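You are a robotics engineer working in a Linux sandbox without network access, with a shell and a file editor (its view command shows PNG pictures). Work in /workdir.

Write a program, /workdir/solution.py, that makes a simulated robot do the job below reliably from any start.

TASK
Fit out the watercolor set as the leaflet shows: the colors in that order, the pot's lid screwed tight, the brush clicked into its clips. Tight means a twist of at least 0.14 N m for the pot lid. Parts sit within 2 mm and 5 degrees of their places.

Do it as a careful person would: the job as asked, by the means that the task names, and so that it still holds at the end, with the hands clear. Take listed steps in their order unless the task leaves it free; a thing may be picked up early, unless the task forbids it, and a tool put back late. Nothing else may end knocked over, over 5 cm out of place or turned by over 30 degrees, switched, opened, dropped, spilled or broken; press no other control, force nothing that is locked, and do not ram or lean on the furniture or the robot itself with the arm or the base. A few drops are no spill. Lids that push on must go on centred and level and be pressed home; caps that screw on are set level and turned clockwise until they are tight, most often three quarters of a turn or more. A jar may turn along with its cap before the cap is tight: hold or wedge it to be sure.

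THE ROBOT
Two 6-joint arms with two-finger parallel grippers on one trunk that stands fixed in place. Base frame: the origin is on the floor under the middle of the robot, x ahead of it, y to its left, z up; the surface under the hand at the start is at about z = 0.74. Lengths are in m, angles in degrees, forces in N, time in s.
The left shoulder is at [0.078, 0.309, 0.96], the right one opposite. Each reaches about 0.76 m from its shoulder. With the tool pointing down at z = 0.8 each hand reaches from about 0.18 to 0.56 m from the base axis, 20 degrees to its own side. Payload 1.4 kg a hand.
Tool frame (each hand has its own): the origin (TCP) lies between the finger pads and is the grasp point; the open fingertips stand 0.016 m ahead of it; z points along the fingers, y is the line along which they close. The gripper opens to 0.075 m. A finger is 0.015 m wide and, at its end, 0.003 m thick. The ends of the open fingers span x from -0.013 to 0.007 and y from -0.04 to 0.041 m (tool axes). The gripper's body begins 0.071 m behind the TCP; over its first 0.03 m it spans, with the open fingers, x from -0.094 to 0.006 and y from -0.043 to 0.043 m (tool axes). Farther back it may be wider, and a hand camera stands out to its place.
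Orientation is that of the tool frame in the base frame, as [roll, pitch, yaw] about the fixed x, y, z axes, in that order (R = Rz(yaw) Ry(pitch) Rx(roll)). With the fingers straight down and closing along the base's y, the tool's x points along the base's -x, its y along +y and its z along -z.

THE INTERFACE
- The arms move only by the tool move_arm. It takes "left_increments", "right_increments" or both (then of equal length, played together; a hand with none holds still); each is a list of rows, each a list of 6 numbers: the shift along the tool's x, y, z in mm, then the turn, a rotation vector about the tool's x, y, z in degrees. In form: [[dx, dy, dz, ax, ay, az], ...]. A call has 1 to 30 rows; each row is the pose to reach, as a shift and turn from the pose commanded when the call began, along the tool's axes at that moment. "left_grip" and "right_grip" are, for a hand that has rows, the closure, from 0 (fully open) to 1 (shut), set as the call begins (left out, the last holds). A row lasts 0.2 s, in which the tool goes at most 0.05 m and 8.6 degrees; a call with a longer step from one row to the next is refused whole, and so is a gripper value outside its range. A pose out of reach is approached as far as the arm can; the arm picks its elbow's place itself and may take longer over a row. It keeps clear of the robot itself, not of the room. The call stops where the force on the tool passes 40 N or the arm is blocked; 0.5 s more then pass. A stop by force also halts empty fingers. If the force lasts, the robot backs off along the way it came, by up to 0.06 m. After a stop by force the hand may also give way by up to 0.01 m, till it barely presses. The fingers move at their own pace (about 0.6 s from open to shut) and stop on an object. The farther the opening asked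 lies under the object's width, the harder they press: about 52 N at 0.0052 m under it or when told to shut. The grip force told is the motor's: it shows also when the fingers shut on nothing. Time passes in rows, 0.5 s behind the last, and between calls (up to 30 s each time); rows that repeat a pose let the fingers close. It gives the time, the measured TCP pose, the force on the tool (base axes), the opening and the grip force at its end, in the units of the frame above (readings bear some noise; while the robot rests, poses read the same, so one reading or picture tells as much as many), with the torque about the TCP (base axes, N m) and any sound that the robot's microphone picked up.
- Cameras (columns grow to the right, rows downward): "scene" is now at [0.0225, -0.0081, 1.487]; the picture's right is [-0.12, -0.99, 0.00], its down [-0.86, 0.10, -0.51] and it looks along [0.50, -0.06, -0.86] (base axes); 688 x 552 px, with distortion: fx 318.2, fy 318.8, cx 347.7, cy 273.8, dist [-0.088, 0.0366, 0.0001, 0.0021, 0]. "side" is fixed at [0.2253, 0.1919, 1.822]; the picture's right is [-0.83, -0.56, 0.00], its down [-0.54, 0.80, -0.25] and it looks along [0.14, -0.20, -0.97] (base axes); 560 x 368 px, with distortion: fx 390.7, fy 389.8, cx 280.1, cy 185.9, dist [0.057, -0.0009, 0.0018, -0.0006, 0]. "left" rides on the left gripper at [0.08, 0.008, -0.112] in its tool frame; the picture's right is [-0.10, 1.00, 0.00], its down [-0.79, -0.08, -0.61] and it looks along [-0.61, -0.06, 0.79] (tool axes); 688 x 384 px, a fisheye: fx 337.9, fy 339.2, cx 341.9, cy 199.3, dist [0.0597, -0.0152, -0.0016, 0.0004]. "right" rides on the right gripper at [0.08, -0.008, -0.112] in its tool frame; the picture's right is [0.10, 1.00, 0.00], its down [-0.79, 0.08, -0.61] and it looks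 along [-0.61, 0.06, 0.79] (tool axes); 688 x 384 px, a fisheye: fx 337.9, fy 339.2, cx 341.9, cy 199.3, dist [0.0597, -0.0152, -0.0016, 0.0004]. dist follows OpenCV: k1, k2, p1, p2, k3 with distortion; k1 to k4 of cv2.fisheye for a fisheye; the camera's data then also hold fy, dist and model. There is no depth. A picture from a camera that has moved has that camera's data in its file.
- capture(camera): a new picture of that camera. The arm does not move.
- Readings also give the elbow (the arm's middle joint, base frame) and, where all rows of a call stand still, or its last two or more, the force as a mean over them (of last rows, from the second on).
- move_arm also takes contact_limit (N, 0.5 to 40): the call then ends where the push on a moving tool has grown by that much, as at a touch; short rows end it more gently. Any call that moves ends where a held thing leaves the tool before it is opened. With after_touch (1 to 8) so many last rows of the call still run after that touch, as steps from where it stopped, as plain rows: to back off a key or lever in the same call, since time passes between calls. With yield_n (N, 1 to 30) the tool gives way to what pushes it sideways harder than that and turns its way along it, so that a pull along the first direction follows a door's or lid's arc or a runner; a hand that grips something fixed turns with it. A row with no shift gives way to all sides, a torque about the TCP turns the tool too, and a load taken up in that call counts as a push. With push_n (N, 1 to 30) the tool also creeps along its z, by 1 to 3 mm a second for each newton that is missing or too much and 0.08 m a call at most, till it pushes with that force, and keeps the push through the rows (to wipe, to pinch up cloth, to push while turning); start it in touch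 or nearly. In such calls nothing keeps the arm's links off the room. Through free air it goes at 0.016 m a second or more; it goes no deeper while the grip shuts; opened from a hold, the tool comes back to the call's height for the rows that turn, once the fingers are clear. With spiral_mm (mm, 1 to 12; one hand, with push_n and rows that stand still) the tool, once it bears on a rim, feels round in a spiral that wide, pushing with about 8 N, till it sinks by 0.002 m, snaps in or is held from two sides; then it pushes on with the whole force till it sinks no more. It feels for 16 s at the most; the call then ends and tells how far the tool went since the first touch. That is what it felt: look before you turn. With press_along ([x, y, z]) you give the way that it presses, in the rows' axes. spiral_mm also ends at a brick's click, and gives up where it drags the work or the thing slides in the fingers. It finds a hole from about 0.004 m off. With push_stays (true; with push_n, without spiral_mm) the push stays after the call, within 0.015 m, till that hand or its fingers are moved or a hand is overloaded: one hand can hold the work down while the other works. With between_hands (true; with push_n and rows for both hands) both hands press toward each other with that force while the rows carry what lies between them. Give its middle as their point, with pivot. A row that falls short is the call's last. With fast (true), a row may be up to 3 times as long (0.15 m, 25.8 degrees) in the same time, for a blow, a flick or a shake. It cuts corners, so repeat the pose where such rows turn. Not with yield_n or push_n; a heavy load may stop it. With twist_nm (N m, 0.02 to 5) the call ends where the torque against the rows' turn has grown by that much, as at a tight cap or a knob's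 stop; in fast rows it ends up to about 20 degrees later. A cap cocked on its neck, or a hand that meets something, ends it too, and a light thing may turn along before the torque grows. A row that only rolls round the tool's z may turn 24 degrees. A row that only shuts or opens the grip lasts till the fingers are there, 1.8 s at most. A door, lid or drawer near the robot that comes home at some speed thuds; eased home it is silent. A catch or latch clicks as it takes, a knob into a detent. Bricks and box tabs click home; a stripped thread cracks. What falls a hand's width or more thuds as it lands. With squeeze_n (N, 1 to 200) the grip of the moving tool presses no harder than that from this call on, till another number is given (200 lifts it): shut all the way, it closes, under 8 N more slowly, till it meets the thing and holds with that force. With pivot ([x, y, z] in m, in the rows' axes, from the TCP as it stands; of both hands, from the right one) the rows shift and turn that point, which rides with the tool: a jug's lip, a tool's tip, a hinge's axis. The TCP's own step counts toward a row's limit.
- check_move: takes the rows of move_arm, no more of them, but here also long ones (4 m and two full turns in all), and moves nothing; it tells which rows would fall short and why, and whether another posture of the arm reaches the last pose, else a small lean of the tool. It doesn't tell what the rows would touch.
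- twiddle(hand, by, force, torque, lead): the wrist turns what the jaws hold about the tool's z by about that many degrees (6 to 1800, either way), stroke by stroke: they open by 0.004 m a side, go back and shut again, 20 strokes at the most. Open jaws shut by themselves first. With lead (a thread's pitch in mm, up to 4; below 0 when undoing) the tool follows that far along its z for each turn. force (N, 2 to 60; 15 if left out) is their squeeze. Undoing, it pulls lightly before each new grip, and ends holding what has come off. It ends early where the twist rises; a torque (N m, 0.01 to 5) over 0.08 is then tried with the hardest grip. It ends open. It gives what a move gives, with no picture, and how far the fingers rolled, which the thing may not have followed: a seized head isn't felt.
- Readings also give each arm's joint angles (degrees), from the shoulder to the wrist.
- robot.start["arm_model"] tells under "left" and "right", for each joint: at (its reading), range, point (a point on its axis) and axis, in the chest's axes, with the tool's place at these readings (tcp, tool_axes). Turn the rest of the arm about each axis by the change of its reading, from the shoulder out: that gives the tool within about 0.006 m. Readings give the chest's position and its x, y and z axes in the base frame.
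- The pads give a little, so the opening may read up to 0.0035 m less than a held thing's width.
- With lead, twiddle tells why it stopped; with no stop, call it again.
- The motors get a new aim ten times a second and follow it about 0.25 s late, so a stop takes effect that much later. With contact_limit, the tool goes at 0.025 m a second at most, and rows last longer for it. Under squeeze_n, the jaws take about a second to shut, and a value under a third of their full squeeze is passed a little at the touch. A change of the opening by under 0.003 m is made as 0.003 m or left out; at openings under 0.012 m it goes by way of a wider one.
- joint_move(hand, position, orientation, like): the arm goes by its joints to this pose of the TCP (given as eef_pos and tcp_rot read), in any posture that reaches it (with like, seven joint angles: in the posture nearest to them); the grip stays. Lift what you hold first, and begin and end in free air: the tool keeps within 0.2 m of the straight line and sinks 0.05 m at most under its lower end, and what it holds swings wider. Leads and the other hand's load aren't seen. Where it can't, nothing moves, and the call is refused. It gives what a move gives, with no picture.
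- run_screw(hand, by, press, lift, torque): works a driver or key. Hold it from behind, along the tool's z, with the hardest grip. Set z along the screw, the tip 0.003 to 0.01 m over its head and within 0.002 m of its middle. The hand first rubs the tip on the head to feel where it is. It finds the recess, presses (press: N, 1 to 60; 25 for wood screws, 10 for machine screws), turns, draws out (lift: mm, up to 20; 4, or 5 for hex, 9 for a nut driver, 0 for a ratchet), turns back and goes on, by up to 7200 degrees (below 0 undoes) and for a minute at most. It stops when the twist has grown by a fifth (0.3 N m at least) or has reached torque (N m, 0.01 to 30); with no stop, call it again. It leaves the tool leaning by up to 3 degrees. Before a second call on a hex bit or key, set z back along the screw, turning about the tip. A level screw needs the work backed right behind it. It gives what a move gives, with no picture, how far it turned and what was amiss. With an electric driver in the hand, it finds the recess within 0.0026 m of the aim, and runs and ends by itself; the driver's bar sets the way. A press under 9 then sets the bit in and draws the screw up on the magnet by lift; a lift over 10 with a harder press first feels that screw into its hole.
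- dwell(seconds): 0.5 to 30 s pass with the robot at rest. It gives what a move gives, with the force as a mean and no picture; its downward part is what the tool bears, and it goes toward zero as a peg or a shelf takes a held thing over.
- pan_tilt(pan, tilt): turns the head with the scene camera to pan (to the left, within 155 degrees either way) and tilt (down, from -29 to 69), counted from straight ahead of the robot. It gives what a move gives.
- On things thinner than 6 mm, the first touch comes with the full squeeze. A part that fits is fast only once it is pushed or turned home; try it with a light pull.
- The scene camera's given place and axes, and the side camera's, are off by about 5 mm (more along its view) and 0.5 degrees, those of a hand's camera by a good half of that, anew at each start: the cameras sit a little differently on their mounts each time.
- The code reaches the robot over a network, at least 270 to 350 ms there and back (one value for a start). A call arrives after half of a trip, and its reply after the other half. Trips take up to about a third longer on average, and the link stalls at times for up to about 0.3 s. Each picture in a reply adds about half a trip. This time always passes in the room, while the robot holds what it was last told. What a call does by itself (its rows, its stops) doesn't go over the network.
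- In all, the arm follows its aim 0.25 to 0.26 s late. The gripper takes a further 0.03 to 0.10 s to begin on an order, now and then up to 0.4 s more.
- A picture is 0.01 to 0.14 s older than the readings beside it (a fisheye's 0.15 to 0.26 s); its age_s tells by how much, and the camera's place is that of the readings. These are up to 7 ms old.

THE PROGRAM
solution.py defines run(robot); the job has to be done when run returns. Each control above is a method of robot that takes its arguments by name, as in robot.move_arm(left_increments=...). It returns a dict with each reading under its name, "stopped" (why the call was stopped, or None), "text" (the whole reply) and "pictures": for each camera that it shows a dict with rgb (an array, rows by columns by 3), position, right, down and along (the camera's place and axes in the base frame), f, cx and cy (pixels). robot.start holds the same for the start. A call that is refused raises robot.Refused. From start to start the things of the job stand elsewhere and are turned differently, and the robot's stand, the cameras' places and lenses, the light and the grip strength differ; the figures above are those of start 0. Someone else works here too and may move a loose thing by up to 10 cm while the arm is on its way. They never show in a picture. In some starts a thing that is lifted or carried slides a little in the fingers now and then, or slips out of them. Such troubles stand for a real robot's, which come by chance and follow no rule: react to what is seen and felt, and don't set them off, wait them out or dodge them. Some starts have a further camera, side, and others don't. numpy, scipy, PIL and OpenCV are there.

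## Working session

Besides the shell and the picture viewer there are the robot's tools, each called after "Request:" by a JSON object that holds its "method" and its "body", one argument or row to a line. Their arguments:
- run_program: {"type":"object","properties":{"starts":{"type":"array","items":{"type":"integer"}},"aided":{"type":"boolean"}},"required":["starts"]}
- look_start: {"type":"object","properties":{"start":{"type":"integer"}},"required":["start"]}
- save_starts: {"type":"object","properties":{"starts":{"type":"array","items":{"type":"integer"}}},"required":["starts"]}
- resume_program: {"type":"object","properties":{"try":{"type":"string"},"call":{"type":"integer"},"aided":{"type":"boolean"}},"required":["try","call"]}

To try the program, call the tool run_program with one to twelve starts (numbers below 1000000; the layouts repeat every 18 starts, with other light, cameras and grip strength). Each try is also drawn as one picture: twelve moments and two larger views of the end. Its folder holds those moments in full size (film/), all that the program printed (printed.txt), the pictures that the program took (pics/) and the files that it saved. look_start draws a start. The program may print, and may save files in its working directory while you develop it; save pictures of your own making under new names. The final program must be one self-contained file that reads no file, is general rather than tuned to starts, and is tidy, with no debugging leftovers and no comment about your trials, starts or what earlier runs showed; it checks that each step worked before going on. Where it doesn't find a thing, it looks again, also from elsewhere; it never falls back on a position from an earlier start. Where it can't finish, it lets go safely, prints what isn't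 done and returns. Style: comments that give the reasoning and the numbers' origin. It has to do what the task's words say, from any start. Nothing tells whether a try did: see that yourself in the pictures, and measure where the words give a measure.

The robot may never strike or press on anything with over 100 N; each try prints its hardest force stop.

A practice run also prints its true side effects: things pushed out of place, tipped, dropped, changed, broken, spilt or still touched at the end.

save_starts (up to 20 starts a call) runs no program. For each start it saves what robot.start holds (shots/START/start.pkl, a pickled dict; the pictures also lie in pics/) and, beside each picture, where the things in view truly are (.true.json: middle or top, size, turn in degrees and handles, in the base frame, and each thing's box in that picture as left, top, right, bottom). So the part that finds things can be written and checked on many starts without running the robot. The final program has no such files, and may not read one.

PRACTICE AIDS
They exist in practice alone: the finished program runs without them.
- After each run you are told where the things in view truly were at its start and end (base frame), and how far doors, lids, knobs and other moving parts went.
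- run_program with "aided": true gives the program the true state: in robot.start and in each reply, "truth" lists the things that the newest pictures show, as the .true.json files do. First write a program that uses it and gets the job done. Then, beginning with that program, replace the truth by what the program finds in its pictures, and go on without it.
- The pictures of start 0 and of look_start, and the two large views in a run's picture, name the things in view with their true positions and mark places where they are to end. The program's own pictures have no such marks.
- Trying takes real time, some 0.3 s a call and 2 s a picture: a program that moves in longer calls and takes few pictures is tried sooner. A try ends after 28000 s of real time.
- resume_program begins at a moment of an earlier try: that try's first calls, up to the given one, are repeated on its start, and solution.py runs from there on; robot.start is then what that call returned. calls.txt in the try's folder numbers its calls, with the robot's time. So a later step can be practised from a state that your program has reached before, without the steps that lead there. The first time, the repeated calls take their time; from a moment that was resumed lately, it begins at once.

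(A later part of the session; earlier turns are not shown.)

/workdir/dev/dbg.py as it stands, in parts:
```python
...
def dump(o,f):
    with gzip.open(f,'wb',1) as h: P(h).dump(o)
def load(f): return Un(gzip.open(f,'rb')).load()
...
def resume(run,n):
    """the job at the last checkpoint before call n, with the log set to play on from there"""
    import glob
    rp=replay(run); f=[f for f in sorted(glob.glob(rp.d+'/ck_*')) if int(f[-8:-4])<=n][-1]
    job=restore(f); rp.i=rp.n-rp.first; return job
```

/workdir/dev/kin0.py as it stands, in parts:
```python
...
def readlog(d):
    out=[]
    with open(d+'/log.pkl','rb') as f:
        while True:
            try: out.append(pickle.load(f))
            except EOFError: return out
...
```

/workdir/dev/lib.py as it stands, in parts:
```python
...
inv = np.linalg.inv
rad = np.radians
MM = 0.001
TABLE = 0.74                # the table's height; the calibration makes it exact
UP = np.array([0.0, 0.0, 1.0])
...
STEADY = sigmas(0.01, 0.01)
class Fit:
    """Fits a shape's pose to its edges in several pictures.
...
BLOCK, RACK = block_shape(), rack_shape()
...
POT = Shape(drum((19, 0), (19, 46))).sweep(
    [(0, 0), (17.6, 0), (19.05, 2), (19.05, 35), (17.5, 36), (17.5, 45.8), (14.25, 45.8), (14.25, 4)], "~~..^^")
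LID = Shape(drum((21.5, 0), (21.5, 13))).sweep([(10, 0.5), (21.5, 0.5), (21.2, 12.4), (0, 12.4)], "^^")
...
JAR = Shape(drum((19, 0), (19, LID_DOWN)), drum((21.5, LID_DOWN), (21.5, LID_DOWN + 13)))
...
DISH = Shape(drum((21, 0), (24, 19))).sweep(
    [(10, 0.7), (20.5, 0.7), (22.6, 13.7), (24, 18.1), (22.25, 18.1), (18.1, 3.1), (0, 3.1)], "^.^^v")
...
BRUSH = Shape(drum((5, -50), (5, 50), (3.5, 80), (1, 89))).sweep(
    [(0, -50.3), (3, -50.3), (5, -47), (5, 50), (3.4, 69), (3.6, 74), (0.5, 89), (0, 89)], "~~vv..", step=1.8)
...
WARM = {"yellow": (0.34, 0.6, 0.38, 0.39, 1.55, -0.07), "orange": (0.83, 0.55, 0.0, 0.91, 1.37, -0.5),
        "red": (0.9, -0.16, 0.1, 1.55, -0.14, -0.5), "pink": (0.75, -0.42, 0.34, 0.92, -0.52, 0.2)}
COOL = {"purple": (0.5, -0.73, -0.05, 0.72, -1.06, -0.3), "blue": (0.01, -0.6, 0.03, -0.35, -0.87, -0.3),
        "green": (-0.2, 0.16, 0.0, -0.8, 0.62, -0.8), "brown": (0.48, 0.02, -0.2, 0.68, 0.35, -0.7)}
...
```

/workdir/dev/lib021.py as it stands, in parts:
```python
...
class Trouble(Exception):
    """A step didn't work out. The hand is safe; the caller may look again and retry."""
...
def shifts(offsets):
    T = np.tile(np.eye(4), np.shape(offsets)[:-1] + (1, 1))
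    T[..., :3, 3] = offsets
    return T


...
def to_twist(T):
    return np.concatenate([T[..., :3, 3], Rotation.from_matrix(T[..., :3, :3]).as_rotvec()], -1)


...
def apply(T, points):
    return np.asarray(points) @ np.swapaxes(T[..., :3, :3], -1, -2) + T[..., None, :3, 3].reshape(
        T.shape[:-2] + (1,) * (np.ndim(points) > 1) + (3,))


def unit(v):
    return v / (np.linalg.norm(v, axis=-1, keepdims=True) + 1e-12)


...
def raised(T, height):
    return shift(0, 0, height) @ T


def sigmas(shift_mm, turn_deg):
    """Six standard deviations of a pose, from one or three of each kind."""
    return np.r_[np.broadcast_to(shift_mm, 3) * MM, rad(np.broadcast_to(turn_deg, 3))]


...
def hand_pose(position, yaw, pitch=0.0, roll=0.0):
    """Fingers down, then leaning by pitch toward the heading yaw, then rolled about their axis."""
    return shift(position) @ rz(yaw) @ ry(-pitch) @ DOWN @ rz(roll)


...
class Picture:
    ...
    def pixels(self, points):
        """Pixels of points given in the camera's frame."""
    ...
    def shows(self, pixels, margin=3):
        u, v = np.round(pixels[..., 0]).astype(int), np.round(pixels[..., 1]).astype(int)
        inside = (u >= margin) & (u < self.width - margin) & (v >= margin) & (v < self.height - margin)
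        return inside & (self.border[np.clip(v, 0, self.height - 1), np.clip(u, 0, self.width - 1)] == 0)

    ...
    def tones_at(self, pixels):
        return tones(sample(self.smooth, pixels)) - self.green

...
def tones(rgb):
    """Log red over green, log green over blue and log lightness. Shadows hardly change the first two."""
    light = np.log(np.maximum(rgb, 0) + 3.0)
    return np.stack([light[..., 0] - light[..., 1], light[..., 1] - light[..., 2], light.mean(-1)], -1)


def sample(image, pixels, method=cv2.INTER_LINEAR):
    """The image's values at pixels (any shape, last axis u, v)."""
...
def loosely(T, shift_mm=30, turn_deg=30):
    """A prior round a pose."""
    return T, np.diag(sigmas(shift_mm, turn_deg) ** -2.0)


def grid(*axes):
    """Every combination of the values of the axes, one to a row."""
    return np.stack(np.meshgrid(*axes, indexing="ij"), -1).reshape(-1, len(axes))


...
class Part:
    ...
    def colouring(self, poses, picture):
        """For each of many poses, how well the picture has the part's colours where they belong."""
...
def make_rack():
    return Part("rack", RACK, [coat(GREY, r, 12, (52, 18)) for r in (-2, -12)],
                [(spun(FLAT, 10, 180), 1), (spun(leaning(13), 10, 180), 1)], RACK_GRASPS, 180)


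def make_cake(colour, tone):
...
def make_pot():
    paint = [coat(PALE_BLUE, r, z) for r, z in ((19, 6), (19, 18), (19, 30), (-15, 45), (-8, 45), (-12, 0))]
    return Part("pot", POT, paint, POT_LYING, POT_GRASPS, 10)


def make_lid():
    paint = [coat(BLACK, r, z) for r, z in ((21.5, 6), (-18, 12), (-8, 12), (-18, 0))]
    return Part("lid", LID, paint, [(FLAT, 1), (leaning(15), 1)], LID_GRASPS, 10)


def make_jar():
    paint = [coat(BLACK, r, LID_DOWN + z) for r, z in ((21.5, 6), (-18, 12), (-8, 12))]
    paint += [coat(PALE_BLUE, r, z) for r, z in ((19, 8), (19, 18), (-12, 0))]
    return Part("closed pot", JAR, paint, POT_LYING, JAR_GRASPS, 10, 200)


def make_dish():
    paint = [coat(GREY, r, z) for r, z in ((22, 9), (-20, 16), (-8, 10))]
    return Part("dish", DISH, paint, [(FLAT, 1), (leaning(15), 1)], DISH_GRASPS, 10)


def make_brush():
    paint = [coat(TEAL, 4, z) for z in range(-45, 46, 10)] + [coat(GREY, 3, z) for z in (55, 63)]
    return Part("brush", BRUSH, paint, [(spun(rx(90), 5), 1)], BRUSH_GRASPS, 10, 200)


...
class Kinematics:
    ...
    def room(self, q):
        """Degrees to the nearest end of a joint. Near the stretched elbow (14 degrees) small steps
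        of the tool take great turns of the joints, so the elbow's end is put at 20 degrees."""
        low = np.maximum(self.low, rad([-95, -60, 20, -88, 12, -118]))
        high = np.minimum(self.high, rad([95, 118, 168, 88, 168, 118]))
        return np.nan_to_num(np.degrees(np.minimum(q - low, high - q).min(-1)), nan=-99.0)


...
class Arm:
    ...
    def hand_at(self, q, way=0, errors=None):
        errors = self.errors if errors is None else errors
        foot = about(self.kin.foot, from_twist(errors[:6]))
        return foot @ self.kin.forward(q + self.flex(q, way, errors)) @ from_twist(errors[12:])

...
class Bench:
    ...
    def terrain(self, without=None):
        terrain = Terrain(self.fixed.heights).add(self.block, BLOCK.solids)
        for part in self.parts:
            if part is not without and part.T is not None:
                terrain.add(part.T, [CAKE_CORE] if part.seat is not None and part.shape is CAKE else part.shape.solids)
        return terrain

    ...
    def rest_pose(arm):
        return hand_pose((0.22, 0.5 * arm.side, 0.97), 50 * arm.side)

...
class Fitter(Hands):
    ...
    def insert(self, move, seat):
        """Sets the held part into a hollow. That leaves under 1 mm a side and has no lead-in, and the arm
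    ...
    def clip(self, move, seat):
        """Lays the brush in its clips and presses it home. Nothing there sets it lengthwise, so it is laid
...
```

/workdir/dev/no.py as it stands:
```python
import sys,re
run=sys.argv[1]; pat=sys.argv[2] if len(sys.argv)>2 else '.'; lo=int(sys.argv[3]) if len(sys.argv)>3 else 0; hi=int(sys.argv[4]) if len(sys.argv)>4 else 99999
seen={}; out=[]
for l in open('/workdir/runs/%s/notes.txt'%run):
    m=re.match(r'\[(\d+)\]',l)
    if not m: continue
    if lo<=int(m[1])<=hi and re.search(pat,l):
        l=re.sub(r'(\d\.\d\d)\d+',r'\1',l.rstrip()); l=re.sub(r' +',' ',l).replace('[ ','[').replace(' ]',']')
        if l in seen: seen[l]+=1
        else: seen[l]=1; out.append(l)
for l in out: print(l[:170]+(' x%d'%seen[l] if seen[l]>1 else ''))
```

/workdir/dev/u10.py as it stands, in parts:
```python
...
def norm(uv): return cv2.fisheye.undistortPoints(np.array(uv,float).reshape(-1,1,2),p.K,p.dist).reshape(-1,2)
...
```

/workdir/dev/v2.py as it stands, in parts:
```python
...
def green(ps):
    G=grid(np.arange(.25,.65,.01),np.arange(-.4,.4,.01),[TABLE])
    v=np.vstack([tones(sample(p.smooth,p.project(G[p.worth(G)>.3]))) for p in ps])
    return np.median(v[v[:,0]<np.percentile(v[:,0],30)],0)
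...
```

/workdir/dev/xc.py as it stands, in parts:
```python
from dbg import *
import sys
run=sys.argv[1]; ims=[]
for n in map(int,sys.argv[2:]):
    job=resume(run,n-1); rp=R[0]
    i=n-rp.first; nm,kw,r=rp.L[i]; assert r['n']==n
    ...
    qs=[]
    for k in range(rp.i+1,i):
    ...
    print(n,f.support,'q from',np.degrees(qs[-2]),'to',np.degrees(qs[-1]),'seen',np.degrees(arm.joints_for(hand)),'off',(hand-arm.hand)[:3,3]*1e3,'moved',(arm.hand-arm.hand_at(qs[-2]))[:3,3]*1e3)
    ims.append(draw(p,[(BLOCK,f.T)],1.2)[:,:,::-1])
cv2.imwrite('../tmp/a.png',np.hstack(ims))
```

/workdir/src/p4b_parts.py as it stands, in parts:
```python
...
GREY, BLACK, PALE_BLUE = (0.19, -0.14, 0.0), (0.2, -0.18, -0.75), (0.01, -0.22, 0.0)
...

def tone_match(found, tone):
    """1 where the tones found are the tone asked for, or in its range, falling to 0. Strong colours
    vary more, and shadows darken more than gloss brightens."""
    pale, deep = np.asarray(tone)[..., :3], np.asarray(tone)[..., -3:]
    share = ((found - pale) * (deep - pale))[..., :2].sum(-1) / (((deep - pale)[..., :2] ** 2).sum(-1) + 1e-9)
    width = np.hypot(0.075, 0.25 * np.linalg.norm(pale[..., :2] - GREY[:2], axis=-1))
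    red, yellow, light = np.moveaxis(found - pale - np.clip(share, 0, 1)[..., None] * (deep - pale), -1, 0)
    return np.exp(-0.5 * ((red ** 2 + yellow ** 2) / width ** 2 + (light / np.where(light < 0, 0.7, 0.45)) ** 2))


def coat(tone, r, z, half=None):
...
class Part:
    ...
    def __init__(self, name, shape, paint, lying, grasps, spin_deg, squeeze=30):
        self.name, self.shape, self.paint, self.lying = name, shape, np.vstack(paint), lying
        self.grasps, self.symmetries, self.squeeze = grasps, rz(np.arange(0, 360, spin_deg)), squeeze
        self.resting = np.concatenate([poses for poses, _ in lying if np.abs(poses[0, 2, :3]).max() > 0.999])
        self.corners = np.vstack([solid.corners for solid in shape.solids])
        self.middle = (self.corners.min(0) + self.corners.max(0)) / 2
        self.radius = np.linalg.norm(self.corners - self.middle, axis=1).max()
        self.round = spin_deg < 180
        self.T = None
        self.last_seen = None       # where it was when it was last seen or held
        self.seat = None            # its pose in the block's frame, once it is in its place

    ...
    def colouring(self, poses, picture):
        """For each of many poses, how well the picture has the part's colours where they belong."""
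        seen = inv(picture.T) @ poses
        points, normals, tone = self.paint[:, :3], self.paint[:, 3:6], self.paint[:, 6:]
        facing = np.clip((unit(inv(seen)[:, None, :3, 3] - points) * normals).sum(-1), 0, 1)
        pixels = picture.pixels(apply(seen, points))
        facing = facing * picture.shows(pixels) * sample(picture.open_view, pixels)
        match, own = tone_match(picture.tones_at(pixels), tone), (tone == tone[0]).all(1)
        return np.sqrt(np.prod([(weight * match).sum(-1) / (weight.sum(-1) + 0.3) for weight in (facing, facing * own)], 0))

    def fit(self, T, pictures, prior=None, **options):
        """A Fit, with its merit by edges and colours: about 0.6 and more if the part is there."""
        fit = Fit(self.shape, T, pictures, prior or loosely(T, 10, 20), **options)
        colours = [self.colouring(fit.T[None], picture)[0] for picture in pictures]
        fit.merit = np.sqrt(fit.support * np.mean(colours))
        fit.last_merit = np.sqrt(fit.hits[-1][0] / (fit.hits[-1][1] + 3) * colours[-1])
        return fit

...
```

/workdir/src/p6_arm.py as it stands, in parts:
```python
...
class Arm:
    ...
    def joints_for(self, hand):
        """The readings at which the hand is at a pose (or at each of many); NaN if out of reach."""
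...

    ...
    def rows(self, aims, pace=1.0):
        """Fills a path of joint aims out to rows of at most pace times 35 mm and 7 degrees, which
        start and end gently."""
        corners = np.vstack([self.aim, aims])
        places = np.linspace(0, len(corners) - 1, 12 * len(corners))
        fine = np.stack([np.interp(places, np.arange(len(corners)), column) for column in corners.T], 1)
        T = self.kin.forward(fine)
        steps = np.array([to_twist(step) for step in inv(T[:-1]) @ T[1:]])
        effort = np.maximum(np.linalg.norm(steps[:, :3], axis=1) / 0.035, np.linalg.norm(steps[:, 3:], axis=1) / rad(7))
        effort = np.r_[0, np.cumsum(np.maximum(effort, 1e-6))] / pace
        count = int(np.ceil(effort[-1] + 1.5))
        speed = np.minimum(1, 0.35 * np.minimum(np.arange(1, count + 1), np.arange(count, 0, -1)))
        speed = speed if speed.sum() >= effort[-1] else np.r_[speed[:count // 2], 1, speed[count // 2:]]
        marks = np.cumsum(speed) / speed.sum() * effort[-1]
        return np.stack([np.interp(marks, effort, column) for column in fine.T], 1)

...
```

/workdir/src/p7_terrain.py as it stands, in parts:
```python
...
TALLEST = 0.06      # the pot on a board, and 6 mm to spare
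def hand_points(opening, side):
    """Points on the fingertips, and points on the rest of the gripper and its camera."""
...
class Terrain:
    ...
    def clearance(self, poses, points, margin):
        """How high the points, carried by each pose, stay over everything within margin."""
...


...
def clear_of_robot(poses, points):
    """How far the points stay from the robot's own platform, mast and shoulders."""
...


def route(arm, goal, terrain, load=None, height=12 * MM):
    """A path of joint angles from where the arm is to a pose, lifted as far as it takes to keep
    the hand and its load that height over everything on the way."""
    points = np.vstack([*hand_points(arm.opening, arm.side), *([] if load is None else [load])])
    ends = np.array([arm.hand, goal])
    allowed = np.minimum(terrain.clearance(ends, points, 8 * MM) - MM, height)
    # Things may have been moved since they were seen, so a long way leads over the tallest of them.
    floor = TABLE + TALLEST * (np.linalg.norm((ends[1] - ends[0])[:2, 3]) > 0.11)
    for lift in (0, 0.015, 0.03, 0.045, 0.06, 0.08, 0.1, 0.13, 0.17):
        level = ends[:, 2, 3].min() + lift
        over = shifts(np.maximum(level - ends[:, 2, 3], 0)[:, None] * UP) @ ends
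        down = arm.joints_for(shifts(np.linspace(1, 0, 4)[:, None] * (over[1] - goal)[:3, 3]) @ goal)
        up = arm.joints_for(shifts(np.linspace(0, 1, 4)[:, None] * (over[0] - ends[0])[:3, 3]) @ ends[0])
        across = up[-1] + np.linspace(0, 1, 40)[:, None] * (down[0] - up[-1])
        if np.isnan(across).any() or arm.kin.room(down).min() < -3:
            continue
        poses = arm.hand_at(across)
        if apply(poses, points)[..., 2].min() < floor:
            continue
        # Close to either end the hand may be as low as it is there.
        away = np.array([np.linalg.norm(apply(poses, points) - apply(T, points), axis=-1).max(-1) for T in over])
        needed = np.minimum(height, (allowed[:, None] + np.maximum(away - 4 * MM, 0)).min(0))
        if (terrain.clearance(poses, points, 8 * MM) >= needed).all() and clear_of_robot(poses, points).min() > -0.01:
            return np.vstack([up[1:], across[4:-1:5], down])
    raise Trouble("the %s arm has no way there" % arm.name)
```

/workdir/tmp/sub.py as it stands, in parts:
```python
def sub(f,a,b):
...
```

View /workdir/tmp/a.png

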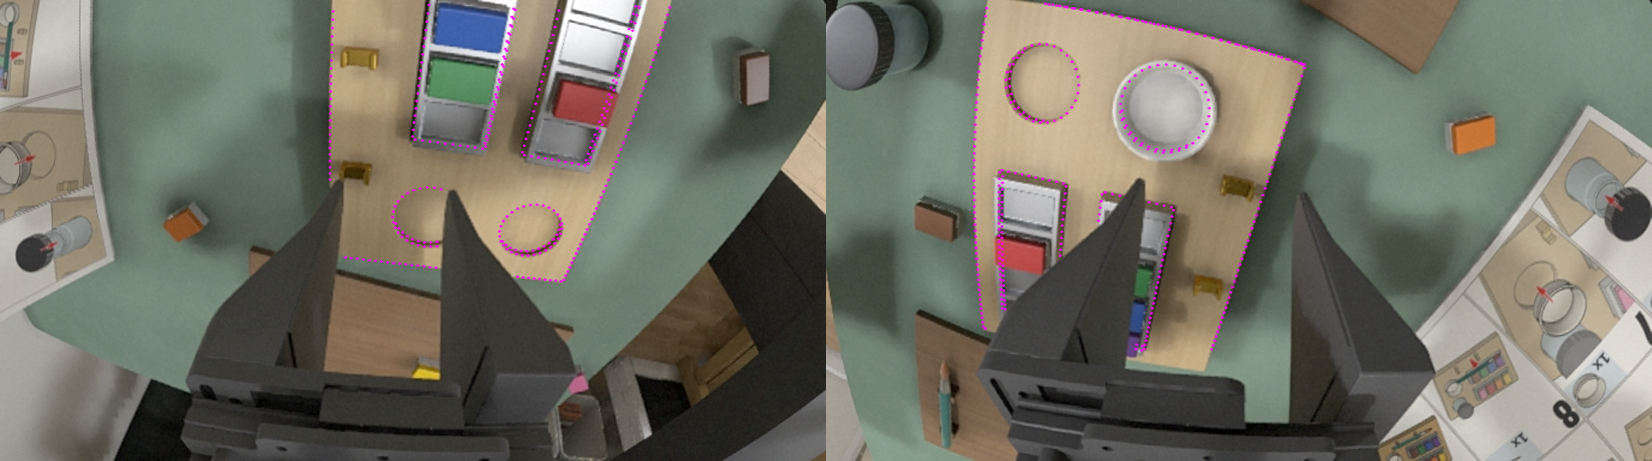

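```bash
cd /workdir/dev && cat >> xc.py <<'E'
E
python - <<'E'
import re
s=open('/workdir/dev/xc.py').read()
s=s.replace("    ims.append(","    res=least_squares(lambda q: to_twist(inv(arm.hand_at(q)@arm.lens)@cam)/sigmas(1,.3),arm.q); print('  LS dq',np.degrees(res.x-arm.q),res.fun,'twist',to_twist(inv(arm.hand)@hand)/sigmas(1,1))\n    ims.append(")
open('/workdir/dev/xc.py','w').write(s)
E
python xc.py 021_start3 781 2141 2>&1 | grep LS; python - <<'E'
import sys; sys.path.insert(0,'/workdir/dev')
from dbg import *
from kin0 import *
import re
# sighting error against the peak joint step of the move before it
for run in ('021_start3','021_start5','021_start11'):
    L=readlog('../runs/'+run); by={r.get('n'):(nm,kw,r) for nm,kw,r in L}
    rows=[(int(m[1]),float(m[2]),np.array(m[4].split(),float)) for m in re.finditer(r'\[(\d+)\] sight ([\d.]+)/(\d+) \[(.*?)\]',open('../runs/%s/notes.txt'%run).read())]
    out=[]
    for n,s,off in rows:
        cam=by[n][1]['camera']; mv=by[n-1]
        if mv[0]!='move_arm': continue
        k=n-2
        while 'clock' not in by[k][2]: k-=1
        dq=np.array(mv[2][cam+'_joint angles'])-by[k][2][cam+'_joint angles']; nr=len(mv[1][cam+'_increments'])
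        out.append((np.abs(dq[:5]).max()/nr,n,nr,mv[2]['clock']-by[k][2]['clock'],mv[2][cam+'_joint angles'][3],np.linalg.norm(off[:3]),np.linalg.norm(off[3:]),s))
    out.sort(reverse=True); print(run); print(np.array(out)[:8])
E
```

```text
  LS dq [  0.3   4.4 -14.4   4.8   0.2  -1.2] [-3.3  1.1  0.1  0.3  0.4  3. ] twist [-10.2 -21.3 -24.2   4.1  -1.7  -0.8]
  LS dq [ -0.3   9.4 -20.7  10.4  -0.5   0.1] [ 1.3  0.1 -0.1 -0.1 -0.2 -1.2] twist [ 2.3 12.  -7.5 -0.5  0.5 -0.1]
021_start3
[[   7.8 2141.     7.     2.9   34.2   14.9    2.4    0.8]
 [   7.6  643.     6.     2.7   45.7    0.7    0.2    0.9]
 [   7.4  781.     6.     2.6   28.    33.5    5.8    0.5]
 [   7.4  553.     6.     2.6   47.5    0.4    0.3    0.9]
 [   7.1 2195.     7.     2.8   49.3    0.5    0.5    0.8]
 [   7.  1098.     7.     2.8   45.9    0.8    0.2    0.9]
 [   6.1  146.     7.     2.2   77.5    1.5    0.3    0.8]
 [   6.  2139.     7.     2.3   88.5    0.9    0.4    0.8]]
021_start5
[[  5.3 587.    6.    2.6  40.7   0.7   0.5   0.8]
 [  5.2 140.   11.    3.1  45.3   0.8   1.2   0.8]
 [  4.6 265.    6.    2.7  32.2   1.    0.3   0.9]
 [  4.6 612.    7.    2.7  79.    1.3   0.2   0.8]
 [  4.4 255.   15.    3.9  57.6   1.6   0.2   0.9]
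 [  4.3 610.    6.    2.1 111.4   0.8   0.3   0.8]
 [  3.8 420.    6.    2.5  28.    1.5   0.3   0.9]
 [  3.3 172.    7.    2.2  77.8   1.1   0.3   0.9]]
021_start11
[[   8.3  717.     7.     2.9   31.1    2.2    0.2    0.8]
 [   7.1  715.     7.     2.3   89.     1.4    0.5    0.8]
 [   4.5  934.    11.     3.2   64.3   26.     0.8    0.8]
 [   4.   338.     6.     2.2   78.     4.8    2.8    0.5]
 [   3.9  104.     7.     3.    61.5    2.     0.9    0.7]
 [   3.6  102.     7.     2.4   88.5    1.     0.9    0.8]
 [   3.4   87.    13.     3.5   78.8   20.1    7.4    0.5]
 [   3.4 1106.    14.     3.7   92.8    1.4    0.7    0.8]]
```

```bash
cd /workdir/dev && ls ../runs | tr '\n' ' '; for d in ../runs/01[6-9]* ../runs/02*; do echo -n "$(basename $d):$(ls $d/raw 2>/dev/null| wc -l) "; done; cat > xd.py <<'E'
from dbg import *
import glob,sys
mk={id(RACK):make_rack(),id(POT):make_pot(),id(LID):make_lid(),id(DISH):make_dish(),id(BRUSH):make_brush(),id(JAR):make_jar()}
cakes=[make_cake(*c) for c in {**WARM,**COOL}.items()]
D=[]
for f in sorted(glob.glob('../runs/02[01]*/raw/*')):
    tag=f.split('_')[-1][:-4]
    if tag not in('held','over','aside','judge0','judge1'): continue
    p,items,tr=load(f); sh,T=items[0][:2]
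    fit=Fit(sh,T,[p],loosely(T,.3,.3),(2,),items[0][2] if len(items[0])>2 else (),STEADY)
    if fit.support<.55: continue
    part=mk.get(id(sh)) or max(cakes,key=lambda c:c.colouring(T[None],p)[0])
    seen=inv(p.T)@T; pts,nm,tone=part.paint[:,:3],part.paint[:,3:6],part.paint[:,6:]
    facing=(unit(inv(seen)[:3,3]-pts)*nm).sum(-1); px=p.pixels(apply(seen,pts)); ok=(facing>.3)&p.shows(px)&(sample(p.open_view,px)>.9)
    own=(tone==tone[0]).all(1)
    if (ok&own).sum()<3: continue
    D.append((f.split('/')[2],f.split('/')[-1][:-4],tag,part.name,np.median(p.tones_at(px)[ok&own],0),fit.support,part.colouring(T[None],p)[0],p.green.copy()))
pickle.dump(D,open('../tmp/tones.pkl','wb'))
np.set_printoptions(precision=2)
for name in sorted({d[3] for d in D}):
    t=np.array([d[4] for d in D if d[3]==name]); c=np.array([d[6] for d in D if d[3]==name]); o=np.argsort(t[:,2])
    print(name,len(t),*['%s/%.2f'%(t[k].mean(0),c[k].mean()) for k in np.array_split(o,min(5,len(o)))])
print({(d[0],tuple(d[7].round(2))) for d in D})
E
OMP_NUM_THREADS=1 python xd.py
```

```text
002_start6 003_start0 004_start8 005_start11 005_start4 005_start5 005_start8 006_start5 007_start4 007_start8 008_start1 008_start12 008_start13 008_start16 008_start18 008_start20 008_start25 008_start33 008_start6 008_start9 009_start11 010_start11 011_start17 011_start3 011_start4 011_start8 012_start8 013_start8 014_start8 015_start8 016_start8 017_start8 018_start8 019_start13 020_start11 020_start14 020_start17 020_start3 020_start5 020_start8 021_start11 021_start3 021_start5 021_start8 016_start8:1 017_start8:0 018_start8:18 019_start13:0 020_start11:17 020_start14:17 020_start17:17 020_start3:17 020_start5:0 020_start8:17 021_start11:354 021_start3:602 021_start5:207 021_start8:33 blue cake 40 [-0.16 -0.88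 -1.94]/0.07 [-0.18 -0.8  -1.42]/0.26 [-0.22 -0.82 -0.76]/0.58 [-0.35 -0.87 -0.56]/0.76 [-0.22 -0.82 -0.11]/0.88
brown cake 68 [ 0.71  0.23 -2.07]/0.14 [ 0.63  0.23 -1.16]/0.58 [ 0.62  0.21 -0.85]/0.73 [ 0.62  0.18 -0.59]/0.66 [ 0.57  0.13 -0.34]/0.78
brush 17 [-0.45 -0.07 -1.12]/0.41 [-0.41 -0.13 -0.88]/0.39 [-0.42 -0.11 -0.71]/0.49 [-0.31 -0.12 -0.53]/0.34 [-0.49 -0.12 -0.4 ]/0.51
closed pot 227 [ 0.21 -0.15 -2.39]/0.08 [ 0.19 -0.2  -1.47]/0.39 [ 0.18 -0.22 -1.16]/0.54 [ 0.19 -0.21 -0.95]/0.68 [ 0.19 -0.2  -0.58]/0.66
dish 53 [ 0.22 -0.03 -0.95]/0.21 [ 0.21 -0.06 -0.58]/0.42 [ 0.21 -0.1  -0.2 ]/0.64 [ 0.2  -0.12  0.15]/0.73 [ 0.2  -0.12  0.41]/0.54
green cake 16 [-0.59  0.54 -1.51]/0.38 [-0.52  0.45 -1.  ]/0.62 [-0.68  0.48 -0.62]/0.85 [-0.6   0.45 -0.33]/0.86 [-0.47  0.37 -0.17]/0.82
lid 84 [ 0.2  -0.1  -2.14]/0.19 [ 0.2  -0.13 -1.59]/0.37 [ 0.2  -0.18 -1.14]/0.61 [ 0.2  -0.15 -0.85]/0.59 [ 0.2  -0.18 -0.7 ]/0.79
orange cake 58 [ 0.88  0.8  -1.39]/0.31 [ 0.85  0.69 -0.73]/0.60 [ 0.84  0.61 -0.54]/0.63 [ 0.81  0.51 -0.46]/0.59 [ 0.83  0.65 -0.2 ]/0.80
pink cake 35 [ 0.82 -0.38 -1.2 ]/0.08 [ 0.91 -0.5  -0.37]/0.57 [ 0.93 -0.52 -0.19]/0.67 [ 0.91 -0.51 -0.15]/0.71 [ 0.79 -0.45  0.25]/0.79
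pot 21 [ 0.02 -0.21 -0.61]/0.47 [-0.01 -0.25 -0.2 ]/0.62 [ 0.02 -0.25 -0.05]/0.65 [ 0.01 -0.24  0.08]/0.62 [ 0.03 -0.24  0.23]/0.57
purple cake 17 [ 0.66 -0.95 -1.43]/0.30 [ 0.6  -0.91 -0.79]/0.59 [ 0.69 -1.01 -0.58]/0.78 [ 0.66 -0.97 -0.38]/0.90 [ 0.63 -0.95 -0.11]/0.85
rack 58 [ 0.19 -0.14 -0.51]/0.63 [ 0.19 -0.14 -0.26]/0.75 [ 0.19 -0.14 -0.15]/0.81 [ 0.19 -0.15 -0.04]/0.80 [ 0.18 -0.16  0.17]/0.73
red cake 57 [ 1.34 -0.07 -1.95]/0.08 [ 1.28 -0.19 -1.05]/0.47 [ 1.36 -0.12 -0.82]/0.69 [ 1.36 -0.14 -0.57]/0.83 [ 1.28 -0.15 -0.23]/0.86
yellow cake 2 [ 0.37  0.63 -0.22]/0.62 [0.36 0.76 0.16]/0.95
{('021_start3', (np.float64(-0.2), np.float64(0.14), np.float64(4.54))), ('021_start11', (np.float64(-0.05), np.float64(0.29), np.float64(4.72))), ('020_start17', (np.float64(-0.21), np.float64(0.16), np.float64(4.53))), ('020_start8', (np.float64(-0.16), np.float64(0.19), np.float64(4.57))), ('020_start3', (np.float64(-0.2), np.float64(0.14), np.float64(4.53))), ('020_start14', (np.float64(-0.04), np.float64(0.27), np.float64(4.46))), ('021_start8', (np.float64(-0.15), np.float64(0.2), np.float64(4.63))), ('020_start11', (np.float64(-0.05), np.float64(0.29), np.float64(4.72))), ('021_start5', (np.float64(-0.1), np.float64(0.24), np.float64(4.7))), ('021_start3', (np.float64(-0.19), np.float64(0.16), np.float64(4.53))), ('021_start5', (np.float64(-0.11), np.float64(0.22), np.float64(4.69))), ('021_start8', (np.float64(-0.16), np.float64(0.19), np.float64(4.56))), ('021_start11', (np.float64(-0.15), np.float64(0.28), np.float64(4.65)))}
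```

```bash
cd /workdir && cat tmp/sub.py && cp -r src src_021 && python - <<'E'
import sys; sys.path.insert(0,'tmp')
from sub import *
s=open('src/p7_terrain.py').read()
s=s[:s.index('def route(')]+'''def rise(arm, T, height):
    """Joint angles that lift the hand from T by a height, or by as much of it as the arm can.
    Where it is at the end of a joint, it draws in toward its foot or away from it as it rises."""
    inward = unit((arm.kin.foot - T[:3, 3]) * (1, 1, 0))
    share = np.linspace(0, 1, 5)[:, None]
    for part, draw in grid((1, 0.6, 0.3), (0, 0.3, -0.3, 0.7, -0.7)):
        q = arm.joints_for(shifts(part * height * (share * UP + draw * share ** 2 * inward)) @ T)
        if arm.kin.room(q).min() > min(0, arm.kin.room(q[0]) - 1):
            return q
    return q[:1]


def route(arm, goal, terrain, load=None, height=12 * MM):
    """A path of joint angles from where the arm is to a pose, lifted as far as it takes to keep
    the hand and its load that height over everything on the way."""
    if arm.kin.room(arm.joints_for(goal)) < -4:
        raise Trouble("that is out of the %s arm's reach" % arm.name)
    points = np.vstack([*hand_points(arm.opening, arm.side), *([] if load is None else [load])])
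    ends = np.array([arm.hand, goal])
    allowed = np.minimum(terrain.clearance(ends, points, 8 * MM) - MM, height)
    share, best = np.linspace(0, 1, 41)[:, None], (-np.inf, None)
    # Where lifting the ends isn't enough, the shoulder leans back in between.
    for lean, lift in grid((0, 8, 18), (0, 0.015, 0.03, 0.045, 0.06, 0.08, 0.11, 0.15)):
        up, down = (rise(arm, T, max(ends[:, 2, 3].min() + lift - T[2, 3], 0)) for T in ends)
        up[0] = arm.q
        across = up[-1] + share * (down[-1] - up[-1]) - np.sin(np.pi * share) * rad([0, lean, 0, 0, 0, 0])
        poses = arm.hand_at(across)
        placed = apply(poses, points)
        # Close to either end the hand may be as low as it is there.
        away = np.array([np.linalg.norm(placed - placed[end], axis=-1).max(-1) for end in (0, -1)])
        needed = np.minimum(height, (allowed[:, None] + np.maximum(away - 4 * MM, 0)).min(0))
        short = max((needed - terrain.clearance(poses, points, 8 * MM)).max(), 0)
        # Things may have been moved since they were seen, so a long way leads over the tallest of them.
        far = np.linalg.norm((poses[:, None] - ends)[..., :2, 3], axis=-1).min(1) > 0.05
        low = max(TABLE + TALLEST - placed[far, :, 2].min(initial=1), 0)
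        if short < 0.7 * height and clear_of_robot(poses, points).min() > -0.01 and arm.kin.room(across).min() > -7:
            best = max(best, (-short - 0.05 * low, np.vstack([up[1:], across[4:-1:4], down[::-1]])), key=lambda way: way[0])
        if best[0] == 0:
            break
    if best[1] is None:
        raise Trouble("the %s arm has no way there" % arm.name)
    return best[1]
'''
open('src/p7_terrain.py','w').write(s)
sub('src/p6_arm.py','''        """Fills a path of joint aims out to rows of at most pace times 35 mm and 7 degrees, which
        start and end gently."""''','''        """Fills a path of joint aims out to rows of at most pace times 35 mm and 7 degrees, of the
        tool or of any joint, which start and end gently."""''')
sub('src/p6_arm.py','''        effort = np.maximum(np.linalg.norm(steps[:, :3], axis=1) / 0.035, np.linalg.norm(steps[:, 3:], axis=1) / rad(7))
''','''        turns = np.maximum(np.linalg.norm(steps[:, 3:], axis=1), np.abs(np.diff(fine, axis=0)).max(1))
        effort = np.maximum(np.linalg.norm(steps[:, :3], axis=1) / 0.035, turns / rad(7))
''')
sub('src/p4b_parts.py','''def tone_match(found, tone):
    """1 where the tones found are the tone asked for, or in its range, falling to 0. Strong colours
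    vary more, and shadows darken more than gloss brightens."""''','''def tone_match(found, tone, shade=0.7):
    """1 where the tones found are the tone asked for, or in its range, falling to 0. Strong colours
    vary more, and so do those in shadow, which darkens by about `shade`."""''')
sub('src/p4b_parts.py','''    width = np.hypot(0.075, 0.25 * np.linalg.norm(pale[..., :2] - GREY[:2], axis=-1))
    red, yellow, light = np.moveaxis(found - pale - np.clip(share, 0, 1)[..., None] * (deep - pale), -1, 0)
    return np.exp(-0.5 * ((red ** 2 + yellow ** 2) / width ** 2 + (light / np.where(light < 0, 0.7, 0.45)) ** 2))
''','''    red, yellow, light = np.moveaxis(found - pale - np.clip(share, 0, 1)[..., None] * (deep - pale), -1, 0)
    spread = 0.075 ** 2 + ((pale[..., :2] - GREY[:2]) ** 2).sum(-1) / 16 + (0.08 * np.minimum(light, 0)) ** 2
    return np.exp(-0.5 * ((red ** 2 + yellow ** 2) / spread + (light / np.where(light < 0, shade, 0.45)) ** 2))
''')
sub('src/p4b_parts.py','''        match, own = tone_match(picture.tones_at(pixels), tone), (tone == tone[0]).all(1)
''','''        # What lies right under the hand is in its shadow, up to seven times darker.
        shade = np.interp(np.linalg.norm(seen[:, None, :3, 3], axis=-1), (0.18, 0.25), (2.0, 0.7))
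        match, own = tone_match(picture.tones_at(pixels), tone, shade), (tone == tone[0]).all(1)
''')
sub('src/p4b_parts.py','''        colours = [self.colouring(fit.T[None], picture)[0] for picture in pictures]
''','''        colours = np.array([[part.colouring(fit.T[None], p)[0] for p in pictures] for part in [self, *self.rivals]])
        colours = colours[0] * (1 if colours[0].sum() >= colours.sum(1).max() else 0.25)
''')
sub('src/p4b_parts.py','''        self.T = None
        self.last_seen''','''        self.rivals = []            # parts that differ from it in colour alone
        self.T = None
        self.last_seen''')
E
python build.py; cat dev/x5.py; cd dev; python no.py 021_start5 'PLAN|bite|closed|TROUBLE|in hand' 70 160 | head -40
```

```text
def sub(f,a,b):
    s=open('/workdir/src/'+f).read(); assert s.count(a)==1,(f,a,s.count(a)); open('/workdir/src/'+f,'w').write(s.replace(a,b))
def swap(f,start,end,new):
    s=open('/workdir/src/'+f).read(); a=s.index(start); b=s.index(end,a) if end else len(s); open('/workdir/src/'+f,'w').write(s[:a]+new+s[b:])
2262 lines
from dbg import *
import sys
run,n=sys.argv[1],int(sys.argv[2])
job=resume(run,n-1 if len(sys.argv)<4 else int(sys.argv[3])); lib.note=lambda *a:None
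old=lib.route
def rt(arm,goal,ter,load=None,**k):
    try: return old(arm,goal,ter,load,**k)
    except Trouble:
        if R[0].n<n: raise
        dump((arm,goal,ter,load),'../tmp/route_%s_%d.pkl'%(run,n))
        print(run,R[0].n,'q',np.degrees(arm.q),np.degrees(arm.joints_for(goal)),arm.hand[:3,3]*1e3,goal[:3,3]*1e3,arm.opening)
        pts=np.vstack([*hand_points(arm.opening,arm.side),*([] if load is None else [load])]); print(' end clearance',ter.clearance(np.array([arm.hand,goal]),pts,.008)*1e3,clear_of_robot(np.array([arm.hand,goal]),pts)*1e3, 'low',apply(np.array([arm.hand,goal]),pts)[...,2].min(1)*1e3)
        print(' room',[(h,round(float(arm.kin.room(arm.joints_for(raised(arm.hand,h))))),round(float(arm.kin.room(arm.joints_for(raised(goal,h)))))) for h in (0,.015,.03,.045,.06,.1)])
        raise Done()
lib.route=rt
try: job.fit_out(); job.park()
except Done: pass
[76] PLAN rack left w 53 lean 45 45 cost 6.8 [415. -200. 748.]
[87] closed 54.2 of 53 [-0.8 -0.7 -0.7 0.2 -0.2 0.1]
[88] in hand 0.67 0.60 [-2. -0.2 5.4 -0.2 -2. 0.]
[88] bite off -3.2 [-5.4 -0.6 3.2]
[96] closed 54.5 of 53 [-3.5 0.6 -1.3 -0.3 -0.3 -0.1]
[97] in hand 0.69 0.63 [-0. -0.1 -0.8 -0.5 0.4 -0.2]
[97] bite off -3.0 [2.2 0.3 3.]
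[105] closed 54.2 of 53 [-3.4 -3. 0.7 0.7 -1.3 -0.3]
[106] in hand 0.68 0.62 [0.4 -0.1 0.9 0. -0.3 0.4]
[106] bite off -3.0 [2.6 0.5 3.]
[111] TROUBLE the fingers don't get hold of the rack
[111] PLAN rack left w 53 lean 45 45 cost 6.8 [415. -200. 748.]
[118] closed 54.2 of 53 [-1.7 -0.2 -1.2 0.3 -0.1 -0.1]
[119] in hand 0.65 0.57 [-2. 0.2 1.2 -0.3 -0.2 -0.3]
[119] bite off -1.5 [-1.9 -0.5 1.5]
[122] in hand 0.62 0.62 [0.6 -0.3 -0.9 -0.5 1. -0.2]
[126] PLAN rack right w 38 lean 8 8 cost 0.3 last
[136] closed 37.9 of 38 [1. -0.5 -0.4 -0.1 0. -0.1]
[137] in hand 0.73 0.65 [0.4 -0.2 0.1 -0.1 -0.1 -0.1]
[137] bite off -0.3 [-0.6 -0.3 0.3]
[140] in hand 0.75 0.68 [0. 0.5 0. 0.3 0. 0.2]
[150] PLAN rack left w 38 lean 14 16 cost 0.8 last
[160] closed 37.9 of 38 [-0.2 0. 1.6 -0.1 -0.1 0.2]Traceback (most recent call last):
  File "<stdin>", line 48, in <module>
  File "/workdir/tmp/sub.py", line 2, in sub
    s=open('/workdir/src/'+f).read(); assert s.count(a)==1,(f,a,s.count(a)); open('/workdir/src/'+f,'w').write(s.replace(a,b))
      ~~~~^^^^^^^^^^^^^^^^^^^
FileNotFoundError: [Errno 2] No such file or directory: '/workdir/src/src/p6_arm.py'
```

```bash
cd /workdir && python - <<'E'
import sys; sys.path.insert(0,'tmp')
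from sub import *
sub('p6_arm.py','''        """Fills a path of joint aims out to rows of at most pace times 35 mm and 7 degrees, which
        start and end gently."""''','''        """Fills a path of joint aims out to rows of at most pace times 35 mm and 7 degrees, of the
        tool or of any joint, which start and end gently."""''')
sub('p6_arm.py','''        effort = np.maximum(np.linalg.norm(steps[:, :3], axis=1) / 0.035, np.linalg.norm(steps[:, 3:], axis=1) / rad(7))
''','''        turns = np.maximum(np.linalg.norm(steps[:, 3:], axis=1), np.abs(np.diff(fine, axis=0)).max(1))
        effort = np.maximum(np.linalg.norm(steps[:, :3], axis=1) / 0.035, turns / rad(7))
''')
sub('p4b_parts.py','''def tone_match(found, tone):
    """1 where the tones found are the tone asked for, or in its range, falling to 0. Strong colours
    vary more, and shadows darken more than gloss brightens."""''','''def tone_match(found, tone, shade=0.7):
    """1 where the tones found are the tone asked for, or in its range, falling to 0. Strong colours
    vary more, and so do those in shadow, which darkens by about `shade`."""''')
sub('p4b_parts.py','''    width = np.hypot(0.075, 0.25 * np.linalg.norm(pale[..., :2] - GREY[:2], axis=-1))
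    red, yellow, light = np.moveaxis(found - pale - np.clip(share, 0, 1)[..., None] * (deep - pale), -1, 0)
    return np.exp(-0.5 * ((red ** 2 + yellow ** 2) / width ** 2 + (light / np.where(light < 0, 0.7, 0.45)) ** 2))
''','''    red, yellow, light = np.moveaxis(found - pale - np.clip(share, 0, 1)[..., None] * (deep - pale), -1, 0)
    spread = 0.075 ** 2 + ((pale[..., :2] - GREY[:2]) ** 2).sum(-1) / 16 + (0.08 * np.minimum(light, 0)) ** 2
    return np.exp(-0.5 * ((red ** 2 + yellow ** 2) / spread + (light / np.where(light < 0, shade, 0.45)) ** 2))
''')
sub('p4b_parts.py','''        match, own = tone_match(picture.tones_at(pixels), tone), (tone == tone[0]).all(1)
''','''        # What lies right under the hand is in its shadow, up to seven times darker.
        shade = np.interp(np.linalg.norm(seen[:, None, :3, 3], axis=-1), (0.18, 0.25), (2.0, 0.7))
        match, own = tone_match(picture.tones_at(pixels), tone, shade), (tone == tone[0]).all(1)
''')
sub('p4b_parts.py','''        colours = [self.colouring(fit.T[None], picture)[0] for picture in pictures]
''','''        colours = np.array([[part.colouring(fit.T[None], p)[0] for p in pictures] for part in [self, *self.rivals]])
        colours = colours[0] * (1 if colours[0].sum() >= colours.sum(1).max() else 0.25)
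''')
sub('p4b_parts.py','''        self.T = None
        self.last_seen''','''        self.rivals = []            # parts that differ from it in colour alone
        self.T = None
        self.last_seen''')
E
python build.py; cd dev; export OMP_NUM_THREADS=1; python xd.py | cut -c1-200 | head -14; python - <<'E'
from dbg import *
import glob
for f in glob.glob('../tmp/route_*.pkl'):
    arm,goal,ter,load_=load(f)
    t=time.time()
    try:
        q=route(arm,goal,ter,load_); pts=np.vstack(hand_points(arm.opening,arm.side)); print(f,len(q),time.time()-t,ter.clearance(arm.hand_at(q),pts,.008)*1e3)
    except Trouble as e: print(f,e)
E
```

```text
2267 lines
blue cake 40 [-0.16 -0.88 -1.94]/0.53 [-0.18 -0.8  -1.42]/0.67 [-0.22 -0.82 -0.76]/0.82 [-0.35 -0.87 -0.56]/0.88 [-0.22 -0.82 -0.11]/0.89
brown cake 63 [ 0.72  0.23 -2.1 ]/0.53 [ 0.62  0.23 -1.24]/0.77 [ 0.61  0.2  -0.89]/0.86 [ 0.6   0.19 -0.67]/0.81 [ 0.54  0.09 -0.33]/0.88
brush 17 [-0.45 -0.07 -1.12]/0.61 [-0.41 -0.13 -0.88]/0.50 [-0.42 -0.11 -0.71]/0.56 [-0.31 -0.12 -0.53]/0.40 [-0.49 -0.12 -0.4 ]/0.54
closed pot 227 [ 0.21 -0.15 -2.39]/0.49 [ 0.19 -0.2  -1.47]/0.64 [ 0.18 -0.22 -1.16]/0.71 [ 0.19 -0.21 -0.95]/0.75 [ 0.19 -0.2  -0.58]/0.68
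dish 53 [ 0.22 -0.03 -0.95]/0.51 [ 0.21 -0.06 -0.58]/0.61 [ 0.21 -0.1  -0.2 ]/0.71 [ 0.2  -0.12  0.15]/0.73 [ 0.2  -0.12  0.41]/0.54
green cake 16 [-0.59  0.54 -1.51]/0.77 [-0.52  0.45 -1.  ]/0.84 [-0.68  0.48 -0.62]/0.88 [-0.6   0.45 -0.33]/0.87 [-0.47  0.37 -0.17]/0.83
lid 84 [ 0.2  -0.1  -2.14]/0.54 [ 0.2  -0.13 -1.59]/0.61 [ 0.2  -0.18 -1.14]/0.75 [ 0.2  -0.15 -0.85]/0.66 [ 0.2  -0.18 -0.7 ]/0.80
orange cake 63 [ 0.88  0.8  -1.35]/0.74 [ 0.85  0.69 -0.69]/0.86 [ 0.82  0.52 -0.52]/0.80 [ 0.8   0.48 -0.46]/0.77 [ 0.82  0.62 -0.22]/0.84
pink cake 39 [ 0.82 -0.38 -1.23]/0.60 [ 0.87 -0.45 -0.69]/0.73 [ 0.93 -0.52 -0.2 ]/0.84 [ 0.91 -0.51 -0.16]/0.86 [ 0.79 -0.45  0.25]/0.86
pot 21 [ 0.02 -0.21 -0.61]/0.67 [-0.01 -0.25 -0.2 ]/0.73 [ 0.02 -0.25 -0.05]/0.73 [ 0.01 -0.24  0.08]/0.69 [ 0.03 -0.24  0.23]/0.60
purple cake 17 [ 0.66 -0.95 -1.43]/0.71 [ 0.6  -0.91 -0.79]/0.84 [ 0.69 -1.01 -0.58]/0.91 [ 0.66 -0.97 -0.38]/0.96 [ 0.63 -0.95 -0.11]/0.90
rack 58 [ 0.19 -0.14 -0.51]/0.85 [ 0.19 -0.14 -0.26]/0.86 [ 0.19 -0.14 -0.15]/0.87 [ 0.19 -0.15 -0.04]/0.85 [ 0.18 -0.16  0.17]/0.75
red cake 53 [ 1.38 -0.05 -2.01]/0.55 [ 1.4  -0.12 -0.98]/0.86 [ 1.34 -0.13 -0.79]/0.88 [ 1.41 -0.13 -0.53]/0.92 [ 1.28 -0.15 -0.21]/0.89
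yellow cake 2 [ 0.37  0.63 -0.22]/0.90 [0.36 0.76 0.16]/0.97Traceback (most recent call last):
  File "<stdin>", line 4, in <module>
  File "/workdir/dev/dbg.py", line 29, in load
    def load(f): return Un(gzip.open(f,'rb')).load()
                        ~~~~~~~~~~~~~~~~~~~~~~~~~~^^
TypeError: Replay.__getattr__.<locals>.f() takes 0 positional arguments but 1 was given
```

```bash
cd /workdir/dev; export OMP_NUM_THREADS=1; python - <<'E'
from dbg import *
import glob,re
from kin0 import *
L=readlog('../runs/021_start3'); print([t for t in L[0][2]['truth'] if 'cake' in t['name']][:1]); print(sorted({t['name'] for t in L[0][2]['truth']}))
D=pickle.load(open('../tmp/tones.pkl','rb')); np.set_printoptions(precision=2)
# name of the part being installed at that call
for run in ('021_start3','021_start5','021_start11'):
    marks=[(int(m[1]),m[2]) for m in re.finditer(r'\[(\d+)\] MARK (.*?) real',open('../runs/%s/notes.txt'%run).read())]
    bad={}
    for d in D:
        if d[0]==run and 'cake' in d[3]:
            n=int(d[1][:4]); want=[m for k,m in marks if k<n][-1]
            if want!=d[3]: bad.setdefault((want,d[3]),[]).append((n,d[4]))
    for k,v in bad.items(): print(run,k,len(v),[n for n,_ in v][:8],np.mean([t for _,t in v],0))
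E
```

```text
[{'name': 'watercolor cake', 'centre': [0.409, 0.179, 0.755], 'size': [0.019, 0.03, 0.014], 'yaw': -92.0, 'tilt': 0, 'foot_top_z': [0.748, 0.762]}]
['mixing dish', 'paint set block', 'pan board', 'pan rack', 'pot lid', 'travel brush', 'water pot', 'watercolor cake']
021_start3 ('orange cake', 'brown cake') 3 [310, 323, 377] [ 0.54  0.06 -0.62]
021_start11 ('pink cake', 'red cake') 1 [584] [ 1.36 -0.11 -0.66]
```

```bash
cd /workdir/dev; export OMP_NUM_THREADS=1; rm ../tmp/route_*.pkl; cat > xe.py <<'E'
# routes between random awkward poses on a real terrain
from dbg import *
import lib021
job=resume('021_start8',80); ter=job.terrain(); rng=np.random.default_rng(0)
for arm in job.arms:
    n=6000
    P=shifts(np.c_[rng.uniform(.17,.8,n),rng.uniform(-.35,.5,n)*arm.side,rng.uniform(.785,.81,n)])@hand_pose((0,0,0),rng.uniform(-180,180,n),rng.uniform(-42,55,n),rng.choice([0,0,0,90,-90],n))
    arm.opening=.05
    c=effort(arm,raised(P,-.03),.05,ter); P=P[np.isfinite(c)]; P=np.r_[P,job.rest_pose(arm)[None].repeat(len(P)//6,0)]
    res=[]; t=time.time(); pts=np.vstack(hand_points(.05,arm.side))
    for k in range(150):
        a,b=P[rng.integers(len(P),size=2)]; arm.q=arm.joints_for(a); arm.way=0*arm.way
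        try:
            q=np.vstack([arm.q,route(arm,b,ter)]); fine=np.vstack([np.linspace(u,v,4) for u,v in zip(q,q[1:])]); H=arm.hand_at(fine)
            res.append((ter.clearance(H,pts,.004).min()*1e3,np.degrees(np.abs(np.diff(q,axis=0)).max(1).sum()/np.abs(q[0]-q[-1]).max().clip(.3)/57.3),H[:,2,3].max()*1e3))
        except Trouble as e: print(e,np.degrees(arm.q),np.degrees(arm.joints_for(b)))
    print(arm.name,len(P),len(res),(time.time()-t)/150,np.percentile(res,[0,5,50,95,100],axis=0).T)
E
python xe.py
```

```text
left 688 150 0.011167093912760417 [[ 15.8  27.3  35.1  45.5 214.1]
 [  0.    1.    1.1   1.4   1.8]
 [794.6 806.1 840.6 970.  970. ]]
right 470 150 0.01055386225382487 [[ 15.6  24.3  34.5  45.1  51.4]
 [  0.7   1.    1.1   1.4   2. ]
 [791.2 814.2 838.5 970.  970. ]]
```

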